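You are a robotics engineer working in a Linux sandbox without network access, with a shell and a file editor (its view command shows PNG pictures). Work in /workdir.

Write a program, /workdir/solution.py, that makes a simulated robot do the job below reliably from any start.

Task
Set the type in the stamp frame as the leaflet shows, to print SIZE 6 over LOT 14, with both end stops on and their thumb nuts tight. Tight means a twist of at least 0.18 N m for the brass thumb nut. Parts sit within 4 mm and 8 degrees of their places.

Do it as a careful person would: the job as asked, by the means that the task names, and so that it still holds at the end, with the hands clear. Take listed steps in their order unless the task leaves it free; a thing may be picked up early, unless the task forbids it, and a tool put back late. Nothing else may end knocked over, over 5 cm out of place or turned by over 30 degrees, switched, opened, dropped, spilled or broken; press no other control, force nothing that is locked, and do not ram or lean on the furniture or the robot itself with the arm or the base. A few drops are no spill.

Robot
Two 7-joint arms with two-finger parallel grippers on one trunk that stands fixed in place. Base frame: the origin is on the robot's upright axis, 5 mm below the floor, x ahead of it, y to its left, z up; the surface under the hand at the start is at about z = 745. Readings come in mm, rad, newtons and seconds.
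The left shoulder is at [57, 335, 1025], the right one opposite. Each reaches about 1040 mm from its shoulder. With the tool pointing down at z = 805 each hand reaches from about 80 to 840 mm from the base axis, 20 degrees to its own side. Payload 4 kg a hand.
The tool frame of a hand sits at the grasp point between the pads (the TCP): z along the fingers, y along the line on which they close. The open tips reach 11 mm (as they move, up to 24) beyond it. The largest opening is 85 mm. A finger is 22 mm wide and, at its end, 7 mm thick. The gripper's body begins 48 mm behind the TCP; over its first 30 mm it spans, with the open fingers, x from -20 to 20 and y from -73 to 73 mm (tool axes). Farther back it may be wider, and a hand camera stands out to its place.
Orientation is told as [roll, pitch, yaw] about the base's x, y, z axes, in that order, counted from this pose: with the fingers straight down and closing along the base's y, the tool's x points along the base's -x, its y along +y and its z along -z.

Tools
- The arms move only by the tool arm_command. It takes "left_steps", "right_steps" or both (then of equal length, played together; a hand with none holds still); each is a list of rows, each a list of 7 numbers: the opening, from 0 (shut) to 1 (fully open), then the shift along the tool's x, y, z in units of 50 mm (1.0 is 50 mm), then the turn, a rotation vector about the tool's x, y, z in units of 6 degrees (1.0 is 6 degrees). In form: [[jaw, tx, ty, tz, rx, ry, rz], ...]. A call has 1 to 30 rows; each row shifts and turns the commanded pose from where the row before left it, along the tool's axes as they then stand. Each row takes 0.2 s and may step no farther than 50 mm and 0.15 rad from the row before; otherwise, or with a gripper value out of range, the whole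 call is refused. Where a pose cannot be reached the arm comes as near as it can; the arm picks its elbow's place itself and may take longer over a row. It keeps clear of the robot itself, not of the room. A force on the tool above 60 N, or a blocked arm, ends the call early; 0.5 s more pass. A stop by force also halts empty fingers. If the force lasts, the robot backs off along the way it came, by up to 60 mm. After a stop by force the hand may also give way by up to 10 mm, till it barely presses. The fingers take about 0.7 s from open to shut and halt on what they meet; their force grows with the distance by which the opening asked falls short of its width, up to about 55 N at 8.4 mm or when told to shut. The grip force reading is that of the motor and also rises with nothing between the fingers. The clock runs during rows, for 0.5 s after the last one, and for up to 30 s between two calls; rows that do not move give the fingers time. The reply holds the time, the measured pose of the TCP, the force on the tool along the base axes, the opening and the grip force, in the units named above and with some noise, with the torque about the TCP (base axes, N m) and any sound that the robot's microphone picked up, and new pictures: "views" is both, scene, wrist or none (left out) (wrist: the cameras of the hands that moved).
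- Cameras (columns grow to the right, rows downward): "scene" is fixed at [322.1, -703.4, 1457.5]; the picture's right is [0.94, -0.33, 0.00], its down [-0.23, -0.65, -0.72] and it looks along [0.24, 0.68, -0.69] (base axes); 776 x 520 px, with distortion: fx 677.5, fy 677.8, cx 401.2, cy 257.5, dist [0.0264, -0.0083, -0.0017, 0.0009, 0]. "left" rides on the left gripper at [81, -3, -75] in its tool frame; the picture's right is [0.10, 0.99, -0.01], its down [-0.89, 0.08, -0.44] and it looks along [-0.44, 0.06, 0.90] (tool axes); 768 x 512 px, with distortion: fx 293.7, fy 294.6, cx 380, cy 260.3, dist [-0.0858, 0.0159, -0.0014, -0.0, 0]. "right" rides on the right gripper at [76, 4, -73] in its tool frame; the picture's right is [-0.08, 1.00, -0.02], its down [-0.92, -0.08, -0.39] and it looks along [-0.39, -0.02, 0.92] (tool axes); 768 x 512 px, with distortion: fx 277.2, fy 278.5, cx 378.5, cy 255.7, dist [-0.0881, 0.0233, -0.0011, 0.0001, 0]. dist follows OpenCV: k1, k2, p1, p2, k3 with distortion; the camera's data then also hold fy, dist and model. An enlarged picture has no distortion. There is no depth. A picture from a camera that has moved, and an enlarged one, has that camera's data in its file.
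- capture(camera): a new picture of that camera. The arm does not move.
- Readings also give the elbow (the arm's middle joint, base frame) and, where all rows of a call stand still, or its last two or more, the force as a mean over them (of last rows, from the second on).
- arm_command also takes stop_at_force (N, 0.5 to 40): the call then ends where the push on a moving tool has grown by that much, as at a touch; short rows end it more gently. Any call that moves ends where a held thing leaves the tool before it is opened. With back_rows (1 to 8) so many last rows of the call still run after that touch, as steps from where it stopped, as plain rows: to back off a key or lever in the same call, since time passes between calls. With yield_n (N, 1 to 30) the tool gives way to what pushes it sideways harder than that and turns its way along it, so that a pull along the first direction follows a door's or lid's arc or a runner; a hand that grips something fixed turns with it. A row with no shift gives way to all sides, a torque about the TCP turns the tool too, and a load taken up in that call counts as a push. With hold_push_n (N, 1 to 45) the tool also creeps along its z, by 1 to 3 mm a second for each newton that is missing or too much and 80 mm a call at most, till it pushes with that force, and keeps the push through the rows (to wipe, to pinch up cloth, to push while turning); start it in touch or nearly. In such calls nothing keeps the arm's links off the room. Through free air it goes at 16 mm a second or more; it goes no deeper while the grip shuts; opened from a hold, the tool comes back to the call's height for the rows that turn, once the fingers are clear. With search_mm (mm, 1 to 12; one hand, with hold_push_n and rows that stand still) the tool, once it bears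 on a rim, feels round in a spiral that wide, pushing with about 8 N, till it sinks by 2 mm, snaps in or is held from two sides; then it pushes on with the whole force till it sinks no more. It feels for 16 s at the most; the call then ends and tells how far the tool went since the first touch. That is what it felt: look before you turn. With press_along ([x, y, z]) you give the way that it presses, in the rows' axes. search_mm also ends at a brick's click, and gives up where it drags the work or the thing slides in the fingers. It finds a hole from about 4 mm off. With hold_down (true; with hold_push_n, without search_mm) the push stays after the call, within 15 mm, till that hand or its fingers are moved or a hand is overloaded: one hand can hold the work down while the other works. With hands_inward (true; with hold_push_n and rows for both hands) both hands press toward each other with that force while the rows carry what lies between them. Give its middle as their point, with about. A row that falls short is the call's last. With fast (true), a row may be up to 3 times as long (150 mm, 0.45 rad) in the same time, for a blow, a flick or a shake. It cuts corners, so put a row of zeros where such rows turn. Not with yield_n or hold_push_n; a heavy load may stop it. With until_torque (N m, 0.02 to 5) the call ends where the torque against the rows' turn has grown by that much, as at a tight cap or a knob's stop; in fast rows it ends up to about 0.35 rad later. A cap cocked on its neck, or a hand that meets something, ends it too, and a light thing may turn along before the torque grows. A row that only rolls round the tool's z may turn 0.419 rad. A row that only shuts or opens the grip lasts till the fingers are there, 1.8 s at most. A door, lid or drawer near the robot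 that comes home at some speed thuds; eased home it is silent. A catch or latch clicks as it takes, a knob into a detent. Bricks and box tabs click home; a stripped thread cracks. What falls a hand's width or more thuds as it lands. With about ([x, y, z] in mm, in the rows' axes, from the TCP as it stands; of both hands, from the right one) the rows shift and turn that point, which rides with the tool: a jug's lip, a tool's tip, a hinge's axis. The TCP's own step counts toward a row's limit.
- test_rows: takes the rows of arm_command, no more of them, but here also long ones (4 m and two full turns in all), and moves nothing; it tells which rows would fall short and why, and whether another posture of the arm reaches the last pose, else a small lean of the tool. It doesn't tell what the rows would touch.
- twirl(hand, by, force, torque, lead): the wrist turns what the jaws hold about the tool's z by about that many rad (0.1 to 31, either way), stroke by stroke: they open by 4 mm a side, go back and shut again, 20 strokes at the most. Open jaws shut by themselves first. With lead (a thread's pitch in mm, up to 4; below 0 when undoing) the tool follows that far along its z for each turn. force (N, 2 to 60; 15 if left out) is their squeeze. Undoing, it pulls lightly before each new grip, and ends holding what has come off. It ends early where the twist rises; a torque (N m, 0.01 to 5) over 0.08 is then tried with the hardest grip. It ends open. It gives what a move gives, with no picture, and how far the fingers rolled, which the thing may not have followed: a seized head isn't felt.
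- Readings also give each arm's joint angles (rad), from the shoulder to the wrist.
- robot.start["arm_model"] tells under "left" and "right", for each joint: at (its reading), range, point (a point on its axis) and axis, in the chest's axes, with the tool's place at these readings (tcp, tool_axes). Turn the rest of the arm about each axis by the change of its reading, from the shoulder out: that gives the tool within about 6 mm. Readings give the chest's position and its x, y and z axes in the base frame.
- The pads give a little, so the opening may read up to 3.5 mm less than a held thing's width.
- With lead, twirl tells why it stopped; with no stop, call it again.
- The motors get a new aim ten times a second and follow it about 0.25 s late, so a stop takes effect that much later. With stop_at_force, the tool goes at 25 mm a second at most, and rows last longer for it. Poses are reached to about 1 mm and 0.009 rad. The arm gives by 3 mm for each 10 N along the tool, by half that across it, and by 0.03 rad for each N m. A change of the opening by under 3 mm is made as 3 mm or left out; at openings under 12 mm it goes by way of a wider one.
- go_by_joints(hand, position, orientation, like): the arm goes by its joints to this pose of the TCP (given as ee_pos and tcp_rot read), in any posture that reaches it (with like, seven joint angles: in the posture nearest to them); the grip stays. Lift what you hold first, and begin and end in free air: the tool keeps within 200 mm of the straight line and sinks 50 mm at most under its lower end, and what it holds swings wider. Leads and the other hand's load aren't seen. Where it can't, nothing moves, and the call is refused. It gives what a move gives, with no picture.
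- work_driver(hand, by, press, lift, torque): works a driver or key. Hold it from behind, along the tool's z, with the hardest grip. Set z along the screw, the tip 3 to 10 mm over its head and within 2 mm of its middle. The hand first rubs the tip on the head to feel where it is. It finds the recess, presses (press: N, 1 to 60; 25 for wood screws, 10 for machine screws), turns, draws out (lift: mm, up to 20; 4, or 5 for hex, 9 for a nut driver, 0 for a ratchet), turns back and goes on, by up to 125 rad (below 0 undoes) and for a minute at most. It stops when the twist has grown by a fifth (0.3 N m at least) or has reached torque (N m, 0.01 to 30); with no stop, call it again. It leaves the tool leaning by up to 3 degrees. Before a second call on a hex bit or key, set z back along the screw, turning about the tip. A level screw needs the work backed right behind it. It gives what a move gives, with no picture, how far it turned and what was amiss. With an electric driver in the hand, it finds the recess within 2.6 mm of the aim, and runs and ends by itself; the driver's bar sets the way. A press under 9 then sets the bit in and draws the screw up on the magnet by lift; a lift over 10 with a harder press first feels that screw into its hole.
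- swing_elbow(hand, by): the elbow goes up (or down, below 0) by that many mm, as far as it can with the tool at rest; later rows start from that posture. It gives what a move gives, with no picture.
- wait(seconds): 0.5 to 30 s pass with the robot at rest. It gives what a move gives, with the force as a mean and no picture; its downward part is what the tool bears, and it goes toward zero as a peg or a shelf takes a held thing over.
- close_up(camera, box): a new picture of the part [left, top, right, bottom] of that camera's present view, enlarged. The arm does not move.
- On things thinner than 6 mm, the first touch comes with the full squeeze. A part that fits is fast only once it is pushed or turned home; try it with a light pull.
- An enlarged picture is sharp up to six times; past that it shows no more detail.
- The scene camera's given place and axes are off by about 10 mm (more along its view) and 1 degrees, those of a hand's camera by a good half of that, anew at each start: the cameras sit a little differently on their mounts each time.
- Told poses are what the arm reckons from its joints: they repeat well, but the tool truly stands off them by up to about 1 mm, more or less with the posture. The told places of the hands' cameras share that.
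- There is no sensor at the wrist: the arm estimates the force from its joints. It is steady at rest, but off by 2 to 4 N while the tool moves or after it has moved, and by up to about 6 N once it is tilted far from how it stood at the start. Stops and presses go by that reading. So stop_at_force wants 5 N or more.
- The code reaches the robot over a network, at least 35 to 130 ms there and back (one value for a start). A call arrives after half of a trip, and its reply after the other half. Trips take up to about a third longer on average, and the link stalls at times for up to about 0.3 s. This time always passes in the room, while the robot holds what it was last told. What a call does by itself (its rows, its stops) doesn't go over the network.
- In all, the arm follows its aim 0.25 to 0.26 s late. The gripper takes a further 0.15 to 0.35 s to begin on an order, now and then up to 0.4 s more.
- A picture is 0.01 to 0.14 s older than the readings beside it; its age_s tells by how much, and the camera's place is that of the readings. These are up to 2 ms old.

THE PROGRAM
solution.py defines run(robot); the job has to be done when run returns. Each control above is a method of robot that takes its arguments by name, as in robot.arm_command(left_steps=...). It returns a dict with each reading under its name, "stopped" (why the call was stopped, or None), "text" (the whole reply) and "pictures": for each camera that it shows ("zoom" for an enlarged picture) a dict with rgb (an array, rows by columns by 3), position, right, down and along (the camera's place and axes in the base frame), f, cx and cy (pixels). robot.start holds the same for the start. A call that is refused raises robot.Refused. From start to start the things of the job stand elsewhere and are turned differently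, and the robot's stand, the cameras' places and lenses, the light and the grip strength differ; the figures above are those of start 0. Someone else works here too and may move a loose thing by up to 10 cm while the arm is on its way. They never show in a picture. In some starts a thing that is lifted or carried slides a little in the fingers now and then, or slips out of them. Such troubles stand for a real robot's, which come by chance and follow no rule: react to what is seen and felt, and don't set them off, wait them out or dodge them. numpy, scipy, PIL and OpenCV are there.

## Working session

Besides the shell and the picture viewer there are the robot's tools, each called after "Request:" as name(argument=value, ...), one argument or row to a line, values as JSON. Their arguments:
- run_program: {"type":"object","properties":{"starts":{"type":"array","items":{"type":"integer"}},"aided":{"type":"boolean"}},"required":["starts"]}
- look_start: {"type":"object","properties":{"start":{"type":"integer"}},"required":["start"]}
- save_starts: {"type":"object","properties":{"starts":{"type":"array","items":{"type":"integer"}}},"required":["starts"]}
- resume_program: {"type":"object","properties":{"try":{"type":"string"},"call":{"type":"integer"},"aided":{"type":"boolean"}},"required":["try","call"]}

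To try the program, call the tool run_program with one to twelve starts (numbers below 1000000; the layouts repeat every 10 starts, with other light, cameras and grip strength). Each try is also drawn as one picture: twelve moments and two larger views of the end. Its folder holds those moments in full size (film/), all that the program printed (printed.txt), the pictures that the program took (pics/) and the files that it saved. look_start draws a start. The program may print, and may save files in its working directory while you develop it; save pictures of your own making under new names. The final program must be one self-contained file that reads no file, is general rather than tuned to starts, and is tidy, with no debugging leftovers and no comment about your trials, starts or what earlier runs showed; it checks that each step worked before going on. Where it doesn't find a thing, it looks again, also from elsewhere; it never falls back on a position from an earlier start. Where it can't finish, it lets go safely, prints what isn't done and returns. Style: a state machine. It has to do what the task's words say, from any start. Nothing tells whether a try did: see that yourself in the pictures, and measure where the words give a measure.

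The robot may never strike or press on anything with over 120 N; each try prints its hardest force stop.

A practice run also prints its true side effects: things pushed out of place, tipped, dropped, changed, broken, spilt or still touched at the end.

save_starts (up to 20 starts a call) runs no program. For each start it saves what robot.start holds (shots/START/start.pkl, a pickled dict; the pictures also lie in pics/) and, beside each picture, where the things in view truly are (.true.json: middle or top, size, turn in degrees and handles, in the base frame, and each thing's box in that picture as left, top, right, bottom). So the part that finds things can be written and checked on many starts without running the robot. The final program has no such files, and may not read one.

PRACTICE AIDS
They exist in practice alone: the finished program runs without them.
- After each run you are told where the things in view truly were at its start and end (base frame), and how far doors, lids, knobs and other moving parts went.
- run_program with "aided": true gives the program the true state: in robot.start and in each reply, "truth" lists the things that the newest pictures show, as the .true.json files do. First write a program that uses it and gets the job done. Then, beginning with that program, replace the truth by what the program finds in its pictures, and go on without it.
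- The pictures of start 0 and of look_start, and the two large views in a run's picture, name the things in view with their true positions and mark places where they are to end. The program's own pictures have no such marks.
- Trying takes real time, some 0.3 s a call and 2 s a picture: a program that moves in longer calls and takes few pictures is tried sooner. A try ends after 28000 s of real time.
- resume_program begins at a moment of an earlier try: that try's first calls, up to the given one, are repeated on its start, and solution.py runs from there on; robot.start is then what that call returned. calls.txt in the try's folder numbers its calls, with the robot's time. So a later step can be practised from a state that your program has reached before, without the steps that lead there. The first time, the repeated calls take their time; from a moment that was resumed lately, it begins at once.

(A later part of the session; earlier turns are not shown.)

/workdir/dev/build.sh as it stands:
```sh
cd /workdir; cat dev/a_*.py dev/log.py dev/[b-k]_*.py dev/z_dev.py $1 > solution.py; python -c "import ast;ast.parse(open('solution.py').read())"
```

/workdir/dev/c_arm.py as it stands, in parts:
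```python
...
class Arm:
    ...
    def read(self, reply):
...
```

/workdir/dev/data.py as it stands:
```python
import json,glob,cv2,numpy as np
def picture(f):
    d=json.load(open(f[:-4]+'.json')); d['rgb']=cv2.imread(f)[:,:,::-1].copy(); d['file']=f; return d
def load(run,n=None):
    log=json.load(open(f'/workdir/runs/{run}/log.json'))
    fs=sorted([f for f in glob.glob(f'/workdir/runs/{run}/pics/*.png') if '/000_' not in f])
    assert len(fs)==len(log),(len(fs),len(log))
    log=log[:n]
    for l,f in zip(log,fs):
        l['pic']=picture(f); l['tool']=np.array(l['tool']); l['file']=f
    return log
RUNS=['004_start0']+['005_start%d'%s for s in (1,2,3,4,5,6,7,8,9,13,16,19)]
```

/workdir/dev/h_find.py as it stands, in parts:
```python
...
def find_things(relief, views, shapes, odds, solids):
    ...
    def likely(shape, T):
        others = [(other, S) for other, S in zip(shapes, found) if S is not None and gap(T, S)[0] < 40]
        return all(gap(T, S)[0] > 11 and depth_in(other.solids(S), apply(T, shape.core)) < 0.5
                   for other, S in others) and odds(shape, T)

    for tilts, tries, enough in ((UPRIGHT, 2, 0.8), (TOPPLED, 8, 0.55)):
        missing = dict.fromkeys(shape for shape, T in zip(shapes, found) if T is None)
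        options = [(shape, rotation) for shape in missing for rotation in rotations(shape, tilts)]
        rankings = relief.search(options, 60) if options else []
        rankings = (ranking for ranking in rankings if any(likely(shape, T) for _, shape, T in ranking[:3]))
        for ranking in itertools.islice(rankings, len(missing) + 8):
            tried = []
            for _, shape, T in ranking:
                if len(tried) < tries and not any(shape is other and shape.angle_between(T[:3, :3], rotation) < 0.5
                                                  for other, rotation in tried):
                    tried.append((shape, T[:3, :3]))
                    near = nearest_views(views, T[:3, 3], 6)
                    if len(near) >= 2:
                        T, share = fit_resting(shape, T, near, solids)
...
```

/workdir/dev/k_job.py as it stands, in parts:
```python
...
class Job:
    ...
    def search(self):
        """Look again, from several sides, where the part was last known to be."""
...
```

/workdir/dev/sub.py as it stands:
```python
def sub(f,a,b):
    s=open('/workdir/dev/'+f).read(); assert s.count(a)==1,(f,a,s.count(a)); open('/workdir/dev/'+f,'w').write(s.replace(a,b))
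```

```bash
cd /workdir && cat dev/i_scene.py dev/j_plan.py
```

```text
# ---------------------------------------------------------------- what lies where

@dataclass(eq=False)
class Part:
    """A thing to be set: `seat` is its place in the frame's axes, `pose` where it was last seen."""
    shape: Shape
    seat: np.ndarray
    pose: np.ndarray = None
    lost: bool = True
    way_known: bool = False
    seated: bool = False
    tight: bool = False
    tries: int = 0
    twirls: int = 0
    last_twists: int = 0

    @property
    def done(self):
        return self.seated and (self.tight or self.shape.name != NUT)


def parts_in_order(scale):
    parts = []
    for y, names in LINES:
        x = END_WALL * scale
        for name in names:
            shape = (type_shape if name in TYPE else spacer_shape)(name, scale)
            parts.append(Part(shape, pose((x - shape.half[0], y * scale, FLOOR * scale + shape.half[2]))))
            x -= 2 * shape.half[0]
    for shape, base in ((stop_shape(scale), FLOOR), (nut_shape(scale), FLOOR + STOP_SIZE[2])):
        parts += [Part(shape, pose(np.multiply((STUD_X, y, base), scale) + shape.half * Z)) for y, _ in LINES]
    return parts


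def leaflet_points(features, views, table):
    """Points round the leaflet's stand, from the features seen on its sloping face."""
    high = features[features[:, 2] > table + 45]
    if len(high) < 15:
        return np.zeros((0, 3))
    trios = high[np.random.default_rng(0).integers(len(high), size=(200, 3))]
    normals = unit(np.cross(trios[:, 1] - trios[:, 0], trios[:, 2] - trios[:, 0]) + 1e-6)
    near = abs(normals @ high.T - (normals * trios[:, 0]).sum(1)[:, None]) < 4
    face = high[near[near.sum(1).argmax()]]
    normal = np.linalg.svd(face - face.mean(0), full_matrices=False)[2][2]
    normal *= -np.sign(normal[0])
    across = unit(np.cross(Z, normal))
    up = np.cross(normal, across)
    T = pose(face.mean(0) + up * (table - face[:, 2].mean()) / max(up[2], 0.3), np.c_[across, up, normal])
    band = apply(T, np.mgrid[-400:400:2, 15:90:5, 0:1][..., 0].T)
    steps = np.zeros(400)
    for view in views:
        if (view.eye - T[:3, 3]) @ normal > 50:
            slope = ndimage.gaussian_filter1d(sample(view.tone[..., 0], view.project(band)), 1.5, 1, 1)
            steps += (np.clip(slope, -0.1, 0.1) * ndimage.minimum_filter1d(view.shows(band), 9, 1)).sum(0)
    first, last = max(((i, j) for i in range(400) for j in range(i + 185, min(i + 235, 400))),
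                      key=lambda sides: steps[sides[0]] - steps[sides[1]])
    points = apply(T, box_surface((2 * first - 402, 0, -120), (2 * last - 398, 300, 1), 9.0))
    return points[(points[:, 2] > table) & (points[:, 2] < table + 290)]


class Scene:
    """The frame, the parts and everything else that stands on the table."""

    def __init__(self, frame_pose, scale):
        self.frame, self.frame_pose, self.scale = frame_shape(scale), frame_pose, scale
        self.parts = parts_in_order(scale)
        self.leaflet, self.clutter, self.visited = np.zeros((0, 3)), np.zeros((0, 3)), np.zeros((0, 2))
        self.empty_places, self.frame_lost = [], False

    @property
    def table(self):
        return self.frame_pose[2, 3]

    def things(self, without=None):
        return [(self.frame, self.frame_pose)] + [(part.shape, part.pose) for part in self.parts
                                                  if part is not without and not part.lost]

    def solids(self, point, without=None):
        """The boxes near a point that may hide something there."""
        return [solid for shape, T in self.things(without) for solid in shape.solids(T)
                if np.linalg.norm(T[:3, 3] - point) < 60 + shape.half[0]]

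    def seated_solids(self):
        return [solid for part in self.parts if part.seated for solid in part.shape.solids(part.pose)]

    def obstacles(self, without=None):
        points = np.concatenate([self.leaflet] + [apply(T, shape.surface) for shape, T in self.things(without)])
        return points[points[:, 2] > self.table + 4]

    def put_frame(self, T):
        for part in self.parts:
            if part.seated:
                part.pose = T @ inverse(self.frame_pose) @ part.pose
        self.frame_pose = T

    def refit_frame(self, views, held=()):
        """Follow the frame to where the views show it; tells whether it is there."""
        T, share = fit(self.frame, self.frame_pose, views, (4, 2.5, 1.5, 1, 1), LEVEL, [*held, *self.seated_solids()])
        LOG('  frame',round(share,2),T[:3,3].round(1),(T[:3,3]-self.frame_pose[:3,3]).round(1),round(gap(T,self.frame_pose)[1],3))
        self.frame_lost = share < 0.45
        if not self.frame_lost:
            self.put_frame(T)
        return not self.frame_lost

    def find_frame_again(self, views):
        """Find the frame where it was or, failing that, anywhere in the views; tells whether it is there."""
        fittings = [(part.shape, part.seat[:3, 3]) for part in self.parts if part.seated]
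        self.refit_frame(nearest_views(views, self.frame_pose[:3, 3], 6))
        for shape in (filled(self.frame, fittings), self.frame):
            if self.frame_lost:
                T, share = find_moved(shape, views, self.table)
                LOG('frame moved',T[:3,3],share)
                self.frame_lost = share < 0.42
                if not self.frame_lost:
                    self.put_frame(T)
        return not self.frame_lost

    def line_up(self, views):
        """Shift one hand's views so that they show the frame where both hands together see it."""
        T, share = fit(self.frame, self.frame_pose, nearest_views(views, self.frame_pose[:3, 3], 6),
                       (3, 2, 1.5, 1), LEVEL, self.seated_solids())
        LOG('  line up',round(share,2),(T-self.frame_pose)[:3,3].round(1))
        if share > 0.45 and gap(T, self.frame_pose)[0] < 4:
            for view in views:
                view.place(shifted(view.pose, (self.frame_pose - T)[:3, 3]))

    def refit(self, part, views):
        """Follow a loose part to where the views show it; tells whether it is there."""
        solids = self.solids(part.pose[:3, 3], part)
        T, share = fit(part.shape, part.pose, views, (4, 2.5, 1.5, 1, 1), sliding(part.pose, (X, Y), Z), solids)
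        score = merit(part.shape, T, share, views, solids)
        LOG('  refit',part.shape.name,round(share,2),round(score,2),T[:3,3].round(1),(T[:3,3]-part.pose[:3,3]).round(1),round(gap(T,part.pose)[1],3))
        part.lost = share < 0.45 or score < 0.55
        if not part.lost:
            part.pose = pose(T[:3, 3], part.pose[:3, :3]) if part.shape.name == NUT else T
        return not part.lost

    def odds(self, shape, T, without=None):
        """From 0 to 1: a thing lies inside nothing, on something, and hardly where the fingers met nothing."""
        solids, height = self.solids(T[:3, 3], without), shape.bottom(T) - self.table
        bulky = [solid for solid in solids if solid[1].min() > STUD_RADIUS + 1]
        possible = (height > -4 and (height < 14 or depth_in(solids, apply(T, shape.surface)) > -4)
                    and depth_in(bulky, apply(T, shape.core)) < 0.5)
        misses = sum(np.linalg.norm(T[:3, 3] - place) < 8 for place in self.empty_places)
        return possible * min(1.04 + 0.04 * height, 1) * 0.75 ** misses

    def find_parts(self, views, low, high):
        """Find anew the loose parts that were lost or last seen in the given area; gives its relief."""
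        relief = Relief(views, (*np.maximum(low, ROOM_LOW), self.table), (*high, self.table + 80), (1.5, 1.5, 2.5))
        sought = [part for part in self.parts if not part.seated and (
            part.lost or ((part.pose[:2, 3] > np.add(low, 110)) & (part.pose[:2, 3] < np.add(high, -110))).all())]
        for part in sought:
            part.lost = True
        solids = [solid for shape, T in self.things() for solid in shape.solids(T)]
        relief.erase(solids)
        found = find_things(relief, views, [part.shape for part in sought], self.odds, solids)
        for part, T in zip(sought, found):
            if T is not None:
                part.pose, part.lost, part.way_known = T, False, False
        return relief

    def map_clutter(self, relief):
        """Keep what the survey saw, other than the frame and the parts, as obstacle points."""
        points = relief.points()
        points = points[np.unique(np.round(points / 4), axis=0, return_index=True)[1]]
        points = points[KDTree(points).query(points, 3)[0][:, 2] < 6]
        known = np.concatenate([apply(T, shape.surface)[:, :2] for shape, T in self.things()])
        self.clutter = points[KDTree(known).query(points[:, :2])[0] > 4 + 0.3 * (points[:, 2] - self.table)]
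        self.visited = np.r_[self.visited, known[::20]]

    def loose_parts(self):
        return [part for part in self.parts if not (part.lost or part.seated)]

    def neighbours(self, part):
        return [other for other in self.loose_parts() if other is not part and gap(other.pose, part.pose)[0] < 60]

    def over_frame(self, point, margin):
        return (abs(apply(inverse(self.frame_pose), point)) < self.frame.half + margin)[:2].all()

    def in_the_way(self, part):
        """Another part that lies where this one has to go in, the one nearest the open end first."""
        seat, later = self.frame_pose @ part.seat, self.parts[self.parts.index(part) + 1:]
        low, high = -part.shape.half - (16, 12, 0), part.shape.half + (0, 12, 40)
        for other in reversed(later):
            if not other.lost:
                points = apply(inverse(seat) @ other.pose, other.shape.surface)
                if ((points > low) & (points < high)).all(1).any():
                    return other
        return None

    def free_spots(self, part):
        """Bare places on the table where a part can be put down, the roomiest first."""
        taken = np.r_[self.clutter, self.obstacles(part)][:, :2]
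        grid = np.mgrid[330:700:15, -420:421:15].reshape(2, -1).T
        grid = grid[KDTree(self.visited).query(grid)[0] < 90]
        room = KDTree(taken).query(grid)[0]
        spots = []
        for i in np.argsort(0.1 * np.linalg.norm(grid - self.frame_pose[:2, 3], axis=1) - np.minimum(room, 85)):
            if room[i] > 50 and all(np.linalg.norm(grid[i] - spot) > 80 for spot in spots):
                spots.append(grid[i])
        return spots[:8]


# ---------------------------------------------------------------- planning a grasp

HOVER = 105.0      # height of the TCP over the table between two places
JAW_ROOM = 9.0     # how much wider than a part the fingers open
LEANS = np.radians([0, 10, -10, 20, -20, 28, -28, 35, -35, 55, -55])


@dataclass
class Plan:
    """`grasp` is the tool's pose in the part's axes; `goal` is in the frame's axes if `final`."""
    arm: Arm
    grasp: np.ndarray
    width: float
    cost: float = 0.0
    goal: np.ndarray = None
    final: bool = False


def quarter_turns(shape, rotation):
    """How many quarter turns a thing is from lying face up."""
    return min(round(1 - (S @ shape.face(rotation[2]))[2]) for S in shape.symmetries)


def grasps(shape, rotation, cants):
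    """Ways to hold a thing that lies so: the tool's pose in its axes, the width held and a cost.

    The tool may lean about the line on which it closes, and be canted about the line across that.
    """
    up = shape.face(rotation[2])
    top = min(shape.extent(up), shape.extent(-up))
    pad = np.mgrid[-10:11:2, 0:1, -29:0:2].reshape(3, -1).T
    if shape.name == NUT:
        closings = ring(12) if up[2] else [np.cross(up, Z), np.cross(Z, up), Z, -Z]
        depths, offsets = (1.6 * top, 1.2 * top), (0, 3, -3)
    else:
        above_rails = 2 * shape.half[2] - (RAIL_TOP - FLOOR) * shape.scale
        closings, depths, offsets = [X, -X, Y, -Y, Z, -Z], (above_rails - 2.6, 6.5), (0, 2.5, -2.5, 5, -5, 7.5, -7.5)
    for closing, lean, cant in itertools.product([c for c in closings if abs(c @ up) < 0.01], LEANS, cants):
        along = np.cross(up, closing)
        near, far = shape.extent(closing), shape.extent(-closing)
        width = near + far + 12 * abs(cant)
        axes = np.c_[along, closing, -up] @ turn(lean * Y) @ turn(cant * X)
        for depth in (*depths, 1.4 * top) if abs(lean) > 0.4 or cant else depths:
            tip = (top - depth + 11 * abs(np.sin(lean)) + width / 2 * abs(cant)) * up + (near - far) / 2 * closing
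            patch = pad @ axes.T
            patch = patch[(patch + tip) @ up < top - width / 2 * abs(cant)] @ along
            for offset in offsets if len(patch) else ():
                area = 4 * np.clip(shape.extent(along) - abs(patch - patch.mean() + offset), 0, 1).sum()
                if area > 40:
                    position = tip + (offset - patch.mean()) * along - tip_depth(width) * axes[:, 2]
                    yield pose(position, axes), width, 3 * abs(lean) + 12 * abs(cant) + 0.05 * abs(offset) + 150 / area


class Planner:
    """Finds how to get one part to its seat, if need be by way of bare places on the table."""

    def __init__(self, scene, arms, part):
        self.scene, self.arms, self.part = scene, arms, part
        self.obstacles = scene.obstacles(part)
        self.nearby = functools.lru_cache(None)(self.obstacles_near)
        self.chance = np.random.default_rng(part.tries)

    def obstacles_near(self, x, y, radius):
        """The points near a place; higher ones count from farther away, as the hand is wider there."""
        return [points[np.hypot(*(points[:, :2] - (x, y)).T) < radius + (points[:, 2] - self.scene.table - 25).clip(0)]
                for points in (self.obstacles, self.scene.clutter)]

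    def cost(self, arm, tool, width, room_wanted):
        """The cost of going down to a tool pose: infinite if it is out of reach or in something."""
        strain = arm.strain(tool)
        if strain < np.inf:
            strain += arm.strain(shifted(tool, (self.scene.table + HOVER - tool[2, 3]) * Z))
        if strain == np.inf:
            return strain
        hand = tool, width, width + JAW_ROOM
        obstacles, clutter = self.nearby(*np.round(tool[:2, 3], -1), 65 if tool[2, 2] < -0.92 else 200)
        room = height_over(self.scene.table, *hand)
        if room > 0.3:
            room = clearances(obstacles, *hand).min(initial=room)
        if room <= 0.3:
            return np.inf
        return strain + 3 * max(1 - room / room_wanted, 0) ** 2 + 0.3 * (clearances(clutter, *hand) < 0).sum()

    def picks(self, T, cants=(0,)):
        plans = [Plan(arm, grasp, width, cost + self.cost(arm, T @ grasp, width, 4.0))
                 for grasp, width, cost in grasps(self.part.shape, T[:3, :3], cants) for arm in self.arms]
        plans = [plan for plan in plans if plan.cost < np.inf]
        for plan in plans:
            tool = T @ plan.grasp
            plan.cost += (gap(plan.arm.pose, tool)[0] / 1500 + 0.04 * abs(plan.arm.posture(tool)[2] - plan.arm.joints[6])
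                          + self.chance.uniform(0, max(self.part.tries - 4, 0)))
        return sorted(plans, key=lambda plan: plan.cost)

    def to_seat(self, picks):
        """The best of the picks with which the part can go straight to its seat."""
        shape, best = self.part.shape, None
        for pick, S in itertools.product(picks, shape.symmetries):
            if best and pick.cost > best.cost:
                break
            goal = self.part.seat @ pose(rotation=S)
            local = goal @ pick.grasp
            if local[2, 2] < -0.85 and (abs(local[2, 1]) < 0.1 if shape.name == NUT else abs(local[1, 1]) > 0.99):
                tool = self.scene.frame_pose @ local
                rolls = [pick.arm.posture(T)[2] for T in (tool, self.part.pose @ pick.grasp)]
                cost = pick.cost + self.cost(pick.arm, tool, pick.width, 2.5) + 0.05 * np.ptp(rolls)
                if cost < (best.cost if best else np.inf):
                    best = Plan(pick.arm, pick.grasp, pick.width, cost, goal, True)
        return best

    def to_table(self, picks, rotation, turns_left):
        """Ways to put the part on a bare place, at most so many quarter turns from face up, best first."""
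        shape, plans, kinds = self.part.shape, [], set()
        for pick, tip in itertools.product(picks, (0, 1, -1)):
            kind = pick.arm, tip, *np.round(pick.grasp[:3, 1:3], 1).flat
            if kind in kinds:
                continue
            closing = shape.face(pick.grasp[:3, 1])
            up = shape.face(rotation[2] - closing * (closing @ rotation[2]))
            rest = turn(swing(rotation @ up, Z)) @ rotation @ turn(tip * np.pi / 2 * closing)
            tool = pose(shape.extent(-rest[2]) * Z, rest) @ pick.grasp
            drop = max(1 - height_over(0, tool, pick.width, pick.width + JAW_ROOM), 0)
            if quarter_turns(shape, rest) > turns_left or drop > (10 if shape.name == NUT else 3 if tip else 7):
                continue
            kinds.add(kind)
            lean = np.arccos(min(-tool[2, 2], 1))
            for (rank, spot), yaw in itertools.product(enumerate(self.spots), np.radians(range(0, 360, 30))):
                goal = pose((*spot, self.scene.table + shape.extent(-rest[2])), turn(yaw * Z) @ rest)
                cost = pick.cost + lean + 0.3 * drop + 0.15 * rank + 0.1 * abs(wrap(yaw))
                plans.append((Plan(pick.arm, pick.grasp, pick.width, cost, goal), drop))
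        for limit in (0.5, np.inf):
            for plan, drop in sorted(plans, key=lambda option: option[0].cost):
                if self.cost(plan.arm, shifted(plan.goal, (drop + 1) * Z) @ plan.grasp, plan.width, 2.0) < limit:
                    yield plan

    def spots(self):
        return self.scene.free_spots(self.part)

    def first_step(self, picks, T, stops):
        """The first move of a way to the seat with so many stops on the table, at the whole way's cost."""
        if not stops:
            return self.to_seat(picks)
        for plan in itertools.islice(self.to_table(picks, T[:3, :3], stops - 1), 0, 24 // stops, 3):
            onward = self.first_step(self.picks(plan.goal), plan.goal, stops - 1)
            if onward:
                plan.cost += onward.cost
                return plan
        return None

    def drag(self):
        """How to draw a hemmed-in part, with the shut fingertips on its top, to where it can be taken."""
        shape, T = self.part.shape, self.part.pose
        touch = T[:3, 3] + (shape.extent(T[2, :3]) + tip_depth(0)) * Z
        for length, direction in itertools.product((15, 30), ring(8) @ self.scene.frame_pose[:3, :3].T):
            goals = [shifted(T, share * length * direction) for share in (0.3, 0.6, 1)]
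            if all(self.scene.odds(shape, goal, self.part) for goal in goals) and all(map(self.picks, goals[1:])):
                options = [inverse(T) @ pose(touch, rotation) for rotation in downward(15)]
                plans = [Plan(arm, grasp, 0, sum(self.cost(arm, S @ grasp, 0, 4) for S in (T, goals[-1])), goals[-1])
                         for arm in self.arms for grasp in options]
                if min(plan.cost for plan in plans) < np.inf:
                    return min(plans, key=lambda plan: plan.cost)
        return None

    def presses(self):
        """Tool poses with the shut fingertips on the frame's end wall, leaning away from the studs."""
        frame = self.scene.frame_pose
        for y, heading, lean, rotation in itertools.product(
                (0, 53, -53), np.linspace(-1.6, 1.6, 9), (0.4, 0.55, 0.7), downward(30)):
            away = frame[:3, :3] @ turn(heading * Z)
            leaning = away @ turn(lean * Y)
            touch = apply(frame, np.multiply((END_WALL + 5, y, RAIL_TOP), self.scene.scale))
            yield pose(touch + leaning @ (-7, 0, tip_depth(0)), leaning @ rotation)

    def two_handed(self):
        """Plans for the hand that turns the nut and, if it has room, for the one that holds the frame down."""
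        T, width, options = self.part.pose, 2 * self.part.shape.half[0] + 1, []
        tools = [pose(T[:3, 3] + (tip_depth(width) + 0.3) * Z, rotation) for rotation in downward(15)]
        for arm, helper in itertools.permutations(self.arms):
            costs = [arm.strain(tool) + 0.1 * abs(arm.posture(tool)[2] - arm.joints[6]) for tool in tools]
            turning = Plan(arm, inverse(T) @ tools[np.argmin(costs)], width, min(costs))
            swept = KDTree(np.concatenate([arm.body(shifted(tool, rise * Z)) for tool in tools for rise in (0, 45)]))
            options.append((turning.cost + 100, turning, None))
            for tool in self.presses():
                rooms = swept.query(helper.body(tool))[0] - 100
                if rooms.min() > 20:
                    cost = (self.cost(helper, shifted(tool, 5 * Z), 0, 4.0) + np.sum((70 / (rooms + 20)) ** 2)
                            + self.chance.uniform(0, max(self.part.tries - 4, 0)))
                    options.append((turning.cost + cost, turning, Plan(helper, inverse(T) @ tool, 0, cost)))
        return min(options, key=lambda option: option[0])[1:]

    def plan(self, held=None, aside=False):
        """The next move for the part; with `aside` it only has to get out of the way."""
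        T, options = self.part.pose, []
        if not aside:
            picks, turns = [held] if held else self.picks(T), quarter_turns(self.part.shape, T[:3, :3])
            for stops in range(turns, min(turns + 2, 3)):
                options += filter(None, [self.first_step(picks, T, stops)])
                if options and options[0].cost < 5 + 8 * turns:
                    break
        if options:
            return min(options, key=lambda plan: plan.cost)
        return next(self.to_table([held] if held else self.picks(T, (0, 0.25, -0.25)), T[:3, :3], 2), None)
```

```bash
cd /workdir && cat dev/k_job.py
```

```text
# ---------------------------------------------------------------- the job

# Tool poses for the left hand (x, y, z, yaw, lean), mirrored for the right one.
SURVEY = [(500, 300, 970, 0.15, 0.15), (690, 330, 970, 0.2, -0.1), (690, 90, 970, -0.15, -0.1),
          (430, 70, 950, -0.3, -0.25), (560, 40, 990, 1.5, 0), (660, 220, 990, 3.0, 0), (560, 380, 990, 4.4, 0)]
PARKED = (390, 450, 1010, 0.8, 0)
TOUCH = 8.0            # N
HOLD_DOWN = 18.0       # N
BOARD = 9.0            # how thick the boards on the table may be
ASTRIDE = 13.0         # an opening with which the fingertips pass the stud and land on the nut
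THREAD_PITCH = 1.0
NUT_TORQUE = 0.24      # N m, a good way over the 0.18 asked for
LEAST_TORQUE = 0.19    # N m, for pads that slip before that
TRIES_PER_PART = 14
TWIRLS_PER_NUT = 12
SURVEYS = 4
MOST_STEPS = 700


class State(enum.Enum):
    SURVEY = enum.auto()
    SEARCH = enum.auto()
    CHOOSE = enum.auto()
    MAKE_ROOM = enum.auto()
    APPROACH = enum.auto()
    GRASP = enum.auto()
    CARRY = enum.auto()
    PUT_ASIDE = enum.auto()
    SET = enum.auto()
    CHECK = enum.auto()
    STEADY = enum.auto()
    TIGHTEN = enum.auto()
    LET_GO = enum.auto()
    INSPECT = enum.auto()
    RETIRE = enum.auto()
    END = enum.auto()


def mirrored(arm, x, y, z, yaw, lean):
    return pose((x, y * arm.side, z), turn(yaw * arm.side * Z) @ turn(lean * Y) @ TOOL_DOWN)


class Job:
    """The state machine: each state is a method of the same name that returns the next state."""

    def __init__(self, robot):
        self.robot = robot
        self.arms = [Arm(robot, "left"), Arm(robot, "right")]
        self.arm = self.arms[1]
        self.scene = self.part = self.plan = self.helper = None
        self.holding = False
        self.frame_in_doubt = False
        self.features = np.zeros((0, 3))
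        self.surveys = 0

    def run(self):
        state, steps = State.SURVEY, itertools.count()
        while state is not State.END:
            if next(steps) == MOST_STEPS:
                state = State.RETIRE
            LOG(state.name, self.part and self.part.shape.name)
            try:
                state = getattr(self, state.name.lower())()
            except self.robot.Refused as refusal:
                print("A call was refused:", refusal)
                state = State.END if state is State.RETIRE else State.RETIRE
        undone = [part.shape.name for part in self.scene.parts if not part.done] if self.scene else ["everything"]
        print("Not done: " + ", ".join(undone) if undone else "SIZE 6 over LOT 14 is set and both nuts are tight.")

    # ---- moving about

    def use(self, arm):
        if arm is not self.arm:
            self.park(self.arm)
            self.arm = arm
        arm.unwind()

    def park(self, arm):
        self.travel(mirrored(arm, *PARKED), arm)

    def withdraw_helper(self):
        if self.helper:
            self.helper.shift(15 * Z, step=8)
            self.helper.shift(35 * Z - 60 * self.helper.pose[:3, 2], step=25)
            self.park(self.helper)
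            self.helper = None

    def raised(self, T):
        return shifted(T, max(self.scene.table + HOVER - T[2, 3], 0) * Z)

    def travel(self, target, arm=None, **options):
        """Go up, then over to the target, keeping clear of the leaflet."""
        arm = arm or self.arm
        if self.scene is None:
            return arm.move(target, rest=1, **options)
        start = self.raised(arm.aim)
        if gap(start, arm.aim)[0] > 15 and not arm.move(start, step=25) and self.holding:
            return False
        ways = [[target]] + [[shifted(start, back), shifted(target, back), target]
                             for back in ((-70, 0, 0), (-150, 0, 0), (-60, 70 * arm.side, 0), (-230, 0, 0))]

        def room(way):
            return min(clearances(self.scene.leaflet, T, 30, WIDE_OPEN).min(initial=25) for T in arm.path(way))

        width = arm.width
        arrived = arm.move(*max(ways, key=lambda way: room(way) + 4 * (len(way) == 1)), rest=1, **options)
        if not arrived and (arm.width > 0.6 * width or not self.holding):
            arm.out_of_reach.append(target)
            arm.unwind()
        return arrived

    def lower(self, target):
        """Go gently down to the target; gives by how much the tool stays above it."""
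        self.arm.steer(target, step=4, stop_at_force=TOUCH)
        return self.arm.pose[2, 3] - target[2, 3]

    def release(self):
        self.arm.set_opening(min(max(self.plan.width, self.arm.width) + JAW_ROOM, WIDE_OPEN))
        self.holding = False
        self.arm.move(self.raised(self.arm.aim), step=25, rest=1)

    def look_around(self, point, count):
        """Views of a point from well-spread sides, by the arm that is nearer to it."""
        self.use(min(self.arms, key=lambda arm: np.linalg.norm(arm.shoulder - point) - 90 * (arm is self.arm)))
        options = []
        for lean, yaw in itertools.product([0 * Z, *0.3 * ring(8), *0.55 * ring(8)], np.radians(range(0, 360, 45))):
            rotation = turn(lean) @ turn(yaw * Z) @ TOOL_DOWN
            T = pose((*point[:2], self.scene.table) - 165 * rotation[:, 2], rotation)
            if self.arm.strain(T) < 0.3 and clearances(self.scene.leaflet, T, 30, WIDE_OPEN).min(initial=25) > 15:
                options.append(T)
        if not options:
            return []
        eyes = np.array([apply(T, (80, 0, -75)) for T in options])
        chosen = [np.argmin([gap(T, self.arm.pose)[1] for T in options])]
        while len(chosen) < min(count, len(options)):
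            chosen.append(KDTree(eyes[chosen]).query(eyes)[0].argmax())
        views = []
        for T in sorted((options[i] for i in chosen), key=lambda T: -self.arm.posture(T)[2] * self.arm.joints[6]):
            self.travel(T, opening=WIDE_OPEN)
            views.append(self.arm.look())
        return views

    # ---- the held part

    def still_held(self):
        self.holding = self.arm.width > 0.6 * self.plan.width
        self.part.pose = self.arm.pose @ inverse(self.plan.grasp)
        return self.holding

    def see_held(self, view):
        """Measure how the part sits in the fingers; tells whether it could be seen there."""
        shape, tool = self.part.shape, self.arm.pose
        expected = tool @ inverse(self.plan.grasp)
        zoom = self.arm.look_closely(view, apply(expected, 1.3 * shape.surface))
        zoom.clear[4:-4, 4:-4] = 1  # the pads hide nothing that lies between them
        LOG('  zoom',_rec_zoom(self,zoom))
        T, score = fit_held(shape, expected, tool[:3, 1], zoom)
        LOG('  held',round(score,2),round(score,2),((T[:3,3]-expected[:3,3])@tool[:3,:3]).round(1),(turn_vector(T[:3,:3]@expected[:3,:3].T)@tool[:3,:3]).round(3))
        if score < 0.5:
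            return False
        held = inverse(tool) @ T
        squaring = swing(held[:3, :3] @ shape.face(held[1, :3]), Y)
        if np.linalg.norm(squaring) < (0.2 if abs(self.arm.width - self.plan.width) < 0.6 else 0.06):
            held = pose(held[:3, 3], turn(squaring) @ held[:3, :3])
        self.plan.grasp, self.part.pose = inverse(held), tool @ held
        return True

    def seat_error(self, part):
        """How far a part is from its seat, in the frame's axes, and by what angle it is turned."""
        T = inverse(self.scene.frame_pose) @ part.pose
        return T[:3, 3] - part.seat[:3, 3], part.shape.angle_between(T[:3, :3], part.seat[:3, :3])

    def in_seat(self, part, tolerance):
        if part.lost:
            return False
        error, angle = self.seat_error(part)
        return (np.hypot(*error[:2]) < tolerance and angle < 0.06 + tolerance / 45
                and error[2] < (11 if part.shape.name == NUT else 3))

    def confirm(self, part, views, tolerance):
        """See whether a part is in its seat, and note it."""
        scene, shape = self.scene, part.shape
        solids = scene.solids(part.pose[:3, 3], part)
        if shape.name == NUT:
            fits = [fit(shape, shifted(scene.frame_pose @ part.seat, rise * Z), views, (2, 1.5, 1), FREE[[2]], solids)
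                    for rise in (0, 3, 6, 9, 12)]
            T, share = max(fits, key=lambda option: option[1])
        else:
            T, share = fit(shape, scene.frame_pose @ part.seat, views, (4, 2.5, 1.5, 1), ON_TABLE, solids)
        score = merit(shape, T, share, views, solids)
        part.lost = share < 0.45 or score < (0.3 if part.seated else 0.5)
        if not part.lost:
            part.pose = T
        LOG('  confirm',shape.name,round(share,2),round(score,2),self.seat_error(part)[0].round(1),round(self.seat_error(part)[1],3))
        part.seated = self.in_seat(part, tolerance)
        return part.seated

    def see_nut(self):
        """See where the frame is and how high the nut sits on its stud; tells whether both are there."""
        view = self.arm.look()
        return self.scene.refit_frame([view]) and self.confirm(self.part, [view], 3.0)

    def straddle_nut(self):
        """Feel for the nut's top, then put the open fingers round its upper half; tells whether they got there."""
        arm, half = self.arm, self.part.shape.half[2]
        on_top = pose(self.part.pose[:3, 3] + (half + tip_depth(ASTRIDE)) * Z, levelled(arm.pose)[:3, :3])
        arm.move(shifted(on_top, 8 * Z), opening=ASTRIDE, step=20, rest=2)
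        higher = self.lower(shifted(on_top, -6 * Z)) - 6
        LOG('  felt',round(higher,1))
        arm.shift(4 * Z)
        arm.set_opening(self.plan.width + JAW_ROOM + 3)
        tool = shifted(on_top, (higher - half + tip_depth(self.plan.width) - tip_depth(ASTRIDE)) * Z)
        if abs(higher) > 5 or self.lower(tool) > 2.5:
            return False
        arm.settle(tool)
        return True

    def find_lost(self, views, low, high):
        """Look for the parts in an area, first in their seats if that is where they last were."""
        for part in self.scene.parts:
            if part.lost and part.pose is not None and np.linalg.norm(self.seat_error(part)[0]) < 12:
                self.confirm(part, nearest_views(views, part.pose[:3, 3], 3), 3.0)
        relief = self.scene.find_parts(views, low, high)
        for part in self.scene.parts:
            part.seated = part.seated or self.in_seat(part, 3.0)
        return relief

    # ---- the states

    def survey(self):
        """Look over the whole table with both hands; find the frame, the parts and the obstacles."""
        if self.surveys == SURVEYS:
            return State.RETIRE
        aside = self.surveys * np.array((-15, 25 * (-1) ** self.surveys, 0))
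        self.surveys += 1
        views = []
        for arm in self.arms:
            self.use(arm)
            pictures, tools = [], []
            for place in SURVEY:
                self.travel(shifted(mirrored(arm, *place), aside), opening=WIDE_OPEN)
                pictures.append(arm.picture())
                tools.append(arm.pose)
            if self.scene is None:
                arm.mount, arm.cast, features = calibrate(pictures, tools, arm.width)
                self.features = np.r_[self.features, features]
            views += map(arm.view_of, pictures, tools)
        if self.scene is None:
            T, share, scale = find_frame(views)
            LOG('frame',T[:3,3],share,scale)
            if share < 0.45:
                return State.SURVEY
            self.scene = Scene(T, scale)
            self.scene.leaflet = leaflet_points(self.features, views, self.scene.table)
        elif not self.scene.find_frame_again(views):
            return State.SURVEY
        self.scene.line_up(views[:len(SURVEY)])
        self.scene.line_up(views[len(SURVEY):])
        self.scene.map_clutter(self.find_lost(views, ROOM_LOW, ROOM_HIGH))
        return State.CHOOSE

    def search(self):
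        """Look again, from several sides, where the part was last known to be."""
        self.part.lost, point = True, self.part.pose[:3, 3]
        views = self.look_around(point, 5)
        at_frame = self.scene.over_frame(point, 40)
        if at_frame and not self.scene.find_frame_again(views):
            return State.SURVEY
        self.find_lost(views, point[:2] - 220, point[:2] + 220)
        self.frame_in_doubt |= at_frame and not self.part.seated
        return State.CHOOSE

    def choose(self):
        """Take the next part in the leaflet's order, or what lies in its way, and plan its next move."""
        scene = self.scene
        part = next((part for part in scene.parts if not part.done), None)
        if part is None:
            return State.INSPECT
        if part.lost or scene.frame_lost:
            return State.SURVEY
        self.surveys = 0
        littered = any(scene.over_frame(other.pose[:3, 3], 0) for other in scene.loose_parts())
        if self.frame_in_doubt and part.shape.name != NUT and not littered:
            return State.INSPECT
        blocker = None if part.seated else scene.in_the_way(part)
        self.part = blocker or part
        self.part.tries += 1
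        if self.part.tries > TRIES_PER_PART or self.part.twirls >= TWIRLS_PER_NUT:
            return State.RETIRE
        if part.seated:
            return State.STEADY
        self.part.seated = False
        self.plan = Planner(scene, self.arms, self.part).plan(aside=blocker is not None)
        if self.plan: LOG(' plan',self.part.shape.name,self.plan.arm.name,self.plan.final,round(self.plan.cost,1),round(self.plan.width,2),self.plan.grasp[:3,2:].T.round(2).tolist())
        return State.APPROACH if self.plan else State.MAKE_ROOM

    def make_room(self):
        """Where the fingers have no room, put a loose neighbour aside or draw the part out into the open."""
        part = self.part
        for neighbour in self.scene.neighbours(part):
            self.plan = Planner(self.scene, self.arms, neighbour).plan(aside=True)
            if self.plan:
                self.part = neighbour
                return State.APPROACH
        plan = Planner(self.scene, self.arms, part).drag()
        if plan:
            self.use(plan.arm)
            tool = part.pose @ plan.grasp
            if self.travel(self.raised(tool), opening=0.0) and 0.5 < self.lower(shifted(tool, -5 * Z)) < 9:
                self.arm.shift(plan.goal[:3, 3] - part.pose[:3, 3], step=2, hold_push_n=TOUCH)
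                part.pose = plan.goal
        return State.SEARCH

    def approach(self):
        """Come over the part and see, twice on the way down, that it still lies there."""
        part, plan = self.part, self.plan
        self.use(plan.arm)
        planned = part.pose
        if not self.travel(self.raised(planned @ plan.grasp), opening=plan.width + JAW_ROOM):
            return State.CHOOSE
        view = self.arm.look()
        if not self.scene.refit(part, [view]):
            return State.SEARCH
        if part.shape.name in (STOP, NUT) and not part.way_known:
            zoom = self.arm.look_closely(view, apply(part.pose, part.shape.surface))
            LOG('  zoom',_rec_zoom(self,zoom,'way'))
            part.pose, part.way_known = true_way_round(part.shape, part.pose, zoom), True
        if gap(part.pose, planned)[0] > 3 or part.shape.angle_between(part.pose[:3, :3], planned[:3, :3]) > 0.1:
            return State.CHOOSE
        self.arm.move(shifted(part.pose @ plan.grasp, 24 * Z), step=20, rest=1)
        return State.GRASP if self.scene.refit(part, [self.arm.look()]) else State.SEARCH

    def grasp(self):
        part, plan, arm = self.part, self.plan, self.arm
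        if self.lower(part.pose @ plan.grasp) > 3.5:
            arm.move(self.raised(arm.aim), step=25)
            return State.SEARCH
        arm.set_opening(0.0)
        LOG('  width',arm.width,round(arm.width-plan.width,2))
        if not -7 < arm.width - plan.width < 3:
            self.scene.empty_places += [part.pose[:3, 3]] * (arm.width < 3 and part.tries > 1)
            self.release()
            return State.SEARCH
        plan.grasp, self.holding = inverse(part.pose) @ arm.pose, True
        return State.CARRY

    def carry(self):
        plan = self.plan
        goal = self.scene.frame_pose @ plan.goal if plan.final else plan.goal
        arrived = self.travel(self.raised(goal @ plan.grasp))
        if not self.still_held():
            return State.SEARCH
        if not arrived:
            self.part.pose = goal
            return self.replan(aside=True)
        return State.SET if plan.final else State.PUT_ASIDE

    def replan(self, aside):
        """Find a place for the part as it now sits in the fingers."""
        self.part.tries += 1
        held = Plan(self.arm, self.plan.grasp, self.plan.width)
        plan = Planner(self.scene, [self.arm] if not aside else self.arms, self.part).plan(held, aside)
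        if plan is None or self.part.tries > TRIES_PER_PART:
            return State.RETIRE
        self.plan = plan
        return State.CARRY

    def put_aside(self):
        """Put the part on a bare place, from where it can be taken better."""
        part, plan, arm = self.part, self.plan, self.arm
        self.see_held(arm.look())
        arm.move(shifted(plan.goal @ plan.grasp, 25 * Z), step=20)
        if self.lower(plan.goal @ plan.grasp) > BOARD + 5 and self.still_held():
            self.scene.clutter = np.r_[self.scene.clutter, plan.goal[None, :3, 3]]
            return self.replan(aside=True)
        if self.still_held():
            self.release()
            part.pose = levelled(part.pose)
            if not quarter_turns(part.shape, part.pose[:3, :3]) and self.scene.refit(part, [arm.look()]):
                return State.CHOOSE
        return State.SEARCH

    def set(self):
        """Lower the part into its channel or onto its stud; type is then slid up to its neighbour."""
        part, plan, arm, scene = self.part, self.plan, self.arm, self.scene
        on_stud = part.shape.name in (STOP, NUT)
        back = 0.0 if on_stud else 3.5
        entry = (STUD_TOP if on_stud else RAIL_TOP) * scene.scale - part.shape.bottom(part.seat)

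        def tool(along, up):
            return scene.frame_pose @ shifted(plan.goal, (along, 0, up)) @ plan.grasp

        for height in (entry + (8 if on_stud else 19), entry + 3):
            view = arm.look()
            if not self.still_held():
                return State.SEARCH
            if not self.see_held(view) or not scene.refit_frame([view], part.shape.solids(part.pose)):
                return self.replan(aside=True)
            if Planner(scene, [arm], part).cost(arm, tool(-1, 1), plan.width, 1) == np.inf:
                return self.replan(aside=True)
            arm.steer(tool(-back, height), step=10)
        arm.settle(tool(-back, entry + 3))
        short = self.lower(tool(-back, entry - 8 if part.shape.name == NUT else -0.5))
        LOG('  short',round(short,1))
        if not self.still_held():
            self.release()
            return State.CHECK
        if short > 4:
            arm.move(self.raised(arm.aim), step=20)
            self.frame_in_doubt = True
            return self.replan(aside=part.tries % 3 == 0)
        if not on_stud:
            miss = (tool(1.0, 0)[:3, 3] - arm.pose[:3, 3]) @ scene.frame_pose[:3, 0]
            arm.shift(miss * scene.frame_pose[:3, 0], step=1.5)
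            LOG('  slid',((arm.pose[:3,3]-tool(0,0)[:3,3])@scene.frame_pose[:3,:3]).round(1))
        self.still_held()
        self.release()
        return State.CHECK

    def check(self):
        view = self.arm.look()
        self.scene.refit_frame([view], self.part.shape.solids(self.part.pose))
        self.confirm(self.part, [view], 1.8 if self.part.tries < 5 else 3.0)
        self.frame_in_doubt |= self.part.shape.name == LINES[-1][1][-1]
        return State.SEARCH if self.part.lost else State.CHOOSE

    def steady(self):
        """Come over the nut, and hold the frame down with the other hand so that it can't turn along."""
        self.plan, press = Planner(self.scene, self.arms, self.part).two_handed()
        self.use(self.plan.arm)
        nut, frame = self.part.pose, self.scene.frame_pose
        if not self.travel(self.raised(nut @ self.plan.grasp), opening=self.plan.width + JAW_ROOM + 3):
            return State.CHOOSE
        if not self.see_nut():
            return State.LET_GO
        if press is None:
            return State.TIGHTEN
        self.helper = helper = press.arm
        tool = self.scene.frame_pose @ inverse(frame) @ nut @ press.grasp
        if not self.travel(shifted(tool, 50 * Z - 60 * tool[:3, 2]), helper, opening=0.0):
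            return State.LET_GO
        helper.move(shifted(tool, 12 * Z), step=15, rest=1)
        helper.settle(shifted(tool, 12 * Z))
        helper.shift(-18 * Z, step=3, stop_at_force=TOUCH)
        if gap(helper.pose, tool)[0] < 5:
            helper.move(helper.aim, rest=7, hold_push_n=HOLD_DOWN, hold_down=True, press_along=(-tool[2, :3]).tolist())
        LOG('  press',((helper.pose-tool)[:3,3]@self.scene.frame_pose[:3,:3]).round(1))
        return State.TIGHTEN if gap(helper.pose, tool)[0] < 5 and self.see_nut() else State.LET_GO

    def tighten(self):
        """Run the nut down its stud by a few turns, or, once it is down, twist it tight."""
        part, arm = self.part, self.arm
        part.twirls += 1
        if not self.straddle_nut():
            arm.move(self.raised(arm.aim), step=25)
            return State.LET_GO
        tool = arm.pose
        turns_left = self.seat_error(part)[0][2] / THREAD_PITCH
        part.last_twists += turns_left < 1
        firm = arm.twirl(np.clip(2 * np.pi * (turns_left + 1.5), 3, 31), THREAD_PITCH,
                         NUT_TORQUE if part.last_twists < 2 else LEAST_TORQUE, squeeze=60 if turns_left < 1 else 20)
        arm.move(self.raised(arm.aim), self.raised(tool), step=25, rest=1)
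        seen = self.see_nut()
        part.tight = seen and firm and self.seat_error(part)[0][2] < 2.0
        return State.TIGHTEN if seen and not part.tight and part.twirls < TWIRLS_PER_NUT else State.LET_GO

    def let_go(self):
        """Take the other hand off the frame."""
        self.withdraw_helper()
        return State.SEARCH if self.part.lost else State.CHOOSE

    def inspect(self):
        """Look the frame over: before the stops go on, after a mishap and at the end."""
        scene, self.frame_in_doubt = self.scene, False
        finished = all(part.done for part in scene.parts)
        views = self.look_around(scene.frame_pose[:3, 3], 4)
        if not scene.find_frame_again(views):
            return State.SURVEY
        for part in scene.parts:
            if part.seated and not self.confirm(part, nearest_views(views, part.pose[:3, 3], 4), 3.5):
                part.lost = True
                if not finished:
                    self.part = part
                    return State.SEARCH
        return State.RETIRE if finished else State.CHOOSE

    def retire(self):
        """Put down whatever is held and take the hands clear."""
        if self.holding and self.still_held():
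            for spot in sorted(self.scene.free_spots(self.part), key=lambda spot: -spot[1] * self.arm.side)[:3]:
                if self.travel(self.raised(pose((*spot, self.scene.table), self.arm.aim[:3, :3]))):
                    break
        if self.holding and self.still_held():
            self.lower(shifted(self.arm.pose, (self.scene.table - self.part.shape.bottom(self.part.pose)) * Z))
            self.release()
        self.withdraw_helper()
        self.park(self.arm)
        for arm in self.arms:
            arm.move(arm.home)
        return State.END


def run(robot):
    Job(robot).run()
```

```bash
cd /workdir && python3 - <<'E'
exec(open('/workdir/dev/sub.py').read())
sub('h_find.py','relief.search(options, 60) if','relief.search(options, 200) if')
sub('h_find.py','len(missing) + 8)','len(missing) + 10)')
E
sh dev/build.sh; (timeout 560 python3 dev/t_find.py 026_start65:14:14 019_start25:14:14 > /tmp/a.txt 2>&1 &  timeout 560 python3 dev/t_find.py 026_start43:14:14 023_start53:14:14 > /tmp/b.txt 2>&1; wait); cat /tmp/a.txt /tmp/b.txt; cat dev/env.py
```

```text
026_start65 14 13s 
019_start25 14 13s 
026_start43 14 24s 
023_start53 14 12s 
import sys,time,pickle,os; sys.path.insert(0,'/workdir/dev')
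from data import *; from mont import mont
for f in sorted(glob.glob('/workdir/dev/[a-m]_*.py')): exec(compile(open(f).read(),f,'exec'))
np.set_printoptions(suppress=True, linewidth=250, precision=2, legacy="1.25")
def LOG(*a,**k): pass
cal=pickle.load(open('/workdir/dev/cal1.pkl','rb'))
SC=[1.023,1.053,1.067,0.979,1.071,0.937,1.027,0.94,0.993,0.993]
NAME={'letter %s block'%c.lower():c for c in 'SIZELOT'}; NAME.update({'figure six block':'6','figure one block':'1','figure four block':'4','wide spacer':'wide spacer','narrow spacer':'narrow spacer','end stop':STOP,'brass thumb nut':NUT,'stamp frame':'frame'})
def shapes_for(s): return {**{n:type_shape(n,s) for n in TYPE},**{n:spacer_shape(n,s) for n in SPACERS},STOP:stop_shape(s),NUT:nut_shape(s),'frame':frame_shape(s)}
def loadv(run,n=None):
    L=load(run,n)
    casts={}
    for h in ('left','right'):
        ls=[l for l in L if l['hand']==h][:7]
        if not ls: continue
        f=View({**ls[0]['pic'],'rgb':np.mean([l['pic']['rgb'] for l in ls],0)},nudge(cal[run,h]))
        grey = apply(ls[0]['tool'],[(11, side * (ls[0]['width'] / 2 + 4.2), z) for side in (1, -1) for z in range(-20, 0)])
        c=np.median(sample(f.tone,f.project(grey)),0); casts[h]=c-c[1]
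    for l in L:
        l['v']=View(l['pic'],nudge(cal[run,l['hand']]),casts[l['hand']]); l['v'].mask_fingers(l['tool'],l['width']); l['v'].hand=l['hand']
    return L
def truth(Ls):
    out=[]
    for l in Ls:
        for t in l['truth']:
            if t['name'] in NAME and not any(n==NAME[t['name']] and np.linalg.norm(np.subtract(t['centre'],u['centre']))<10 for n,_,u in out):
                T=pose(t['centre'],turn(Z*np.radians(t['yaw'])))
                if 'block' in t['name']: T[2,3]-=1.15
                if 'frame' in t['name']: T[2,3]=(t['foot_top_z'][0]+t['centre'][2]-t['size'][0]*24.5/176+t['foot_top_z'][1]-t['size'][0]*49/176)/3
                out.append((NAME[t['name']],T,t))
    return out
def draw(v,items,P=None,size=70,out=200):
    K=out/(size*v.focal[0]/((P-v.eye)@v.pose[:3,2])) if P is not None else 1
    if P is None: im=v.rgb[:,:,::-1].copy(); o=np.zeros(2)
    else:
        o=v.project(P)-out/2/K
        im=cv2.warpAffine(v.rgb[:,:,::-1].copy(),np.array([[K,0,-K*o[0]],[0,K,-K*o[1]]]),(out,out),flags=cv2.INTER_CUBIC)
    for sh,T,*c in items:
        p=apply(T,sh.seen_from(apply(inverse(T),v.eye))[0]); p=p[v.shows(p)]
        for u in (v.project(p)-o)*K: cv2.circle(im,tuple((u*8).round().astype(int).tolist()),6,c[0] if c else (255,0,255),-1,cv2.LINE_AA,3)
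    return im
shapes_for=functools.lru_cache(shapes_for)
class Rec:
    def __init__(s,run):
        s.run=run=glob.glob('/workdir/runs/'+run)[0]
        s.fs=sorted([f for f in glob.glob(run+'/pics/*.png') if '/000_' not in f],key=lambda f:int(os.path.basename(f).split('_')[0]))
        s.big,s.calls,s.truth={},[],{}
        f=open(run+'/rec.pkl','rb')
        while True:
            try: r=pickle.load(f)
            except EOFError: break
            if r[0]=='big': s.big[r[1]]=r[2]
            elif r[0]=='truth': s.truth[r[1]]=r[2]
            else: s.calls.append(r)
    def live(s,o,seen):
        if isinstance(o,list): return [s.live(v,seen) for v in o]
        if not isinstance(o,tuple): return o
        if o[0]=='@view':
            n,mount,cast,tool,w,hand=o[1]; v=View(picture(s.fs[n]),mount,cast); v.mask_fingers(tool,w); v.n,v.tool,v.w,v.hand=n,tool,w,hand; return v
        if o[0]=='@shape': return shapes_for(o[2])[o[1]]
        if o[0]=='@big': return s.big[o[1]]
        if o[0]=='@ref': return seen[o[1]]
        x=seen[o[2]]=object.__new__(globals()[o[1]])
        for k,v in o[3].items(): x.__dict__[k]=s.live(v,seen)
        return x
    def each(s,name,lo=0,hi=1e9):
        for c in s.calls:
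            if c[0]==name and lo<=c[1]<=hi:
                job,me,args=s.live(c[2],{}); yield c[1],job,args
def verbose():
    global LOG
    def LOG(*a,**k): print(*a)
```

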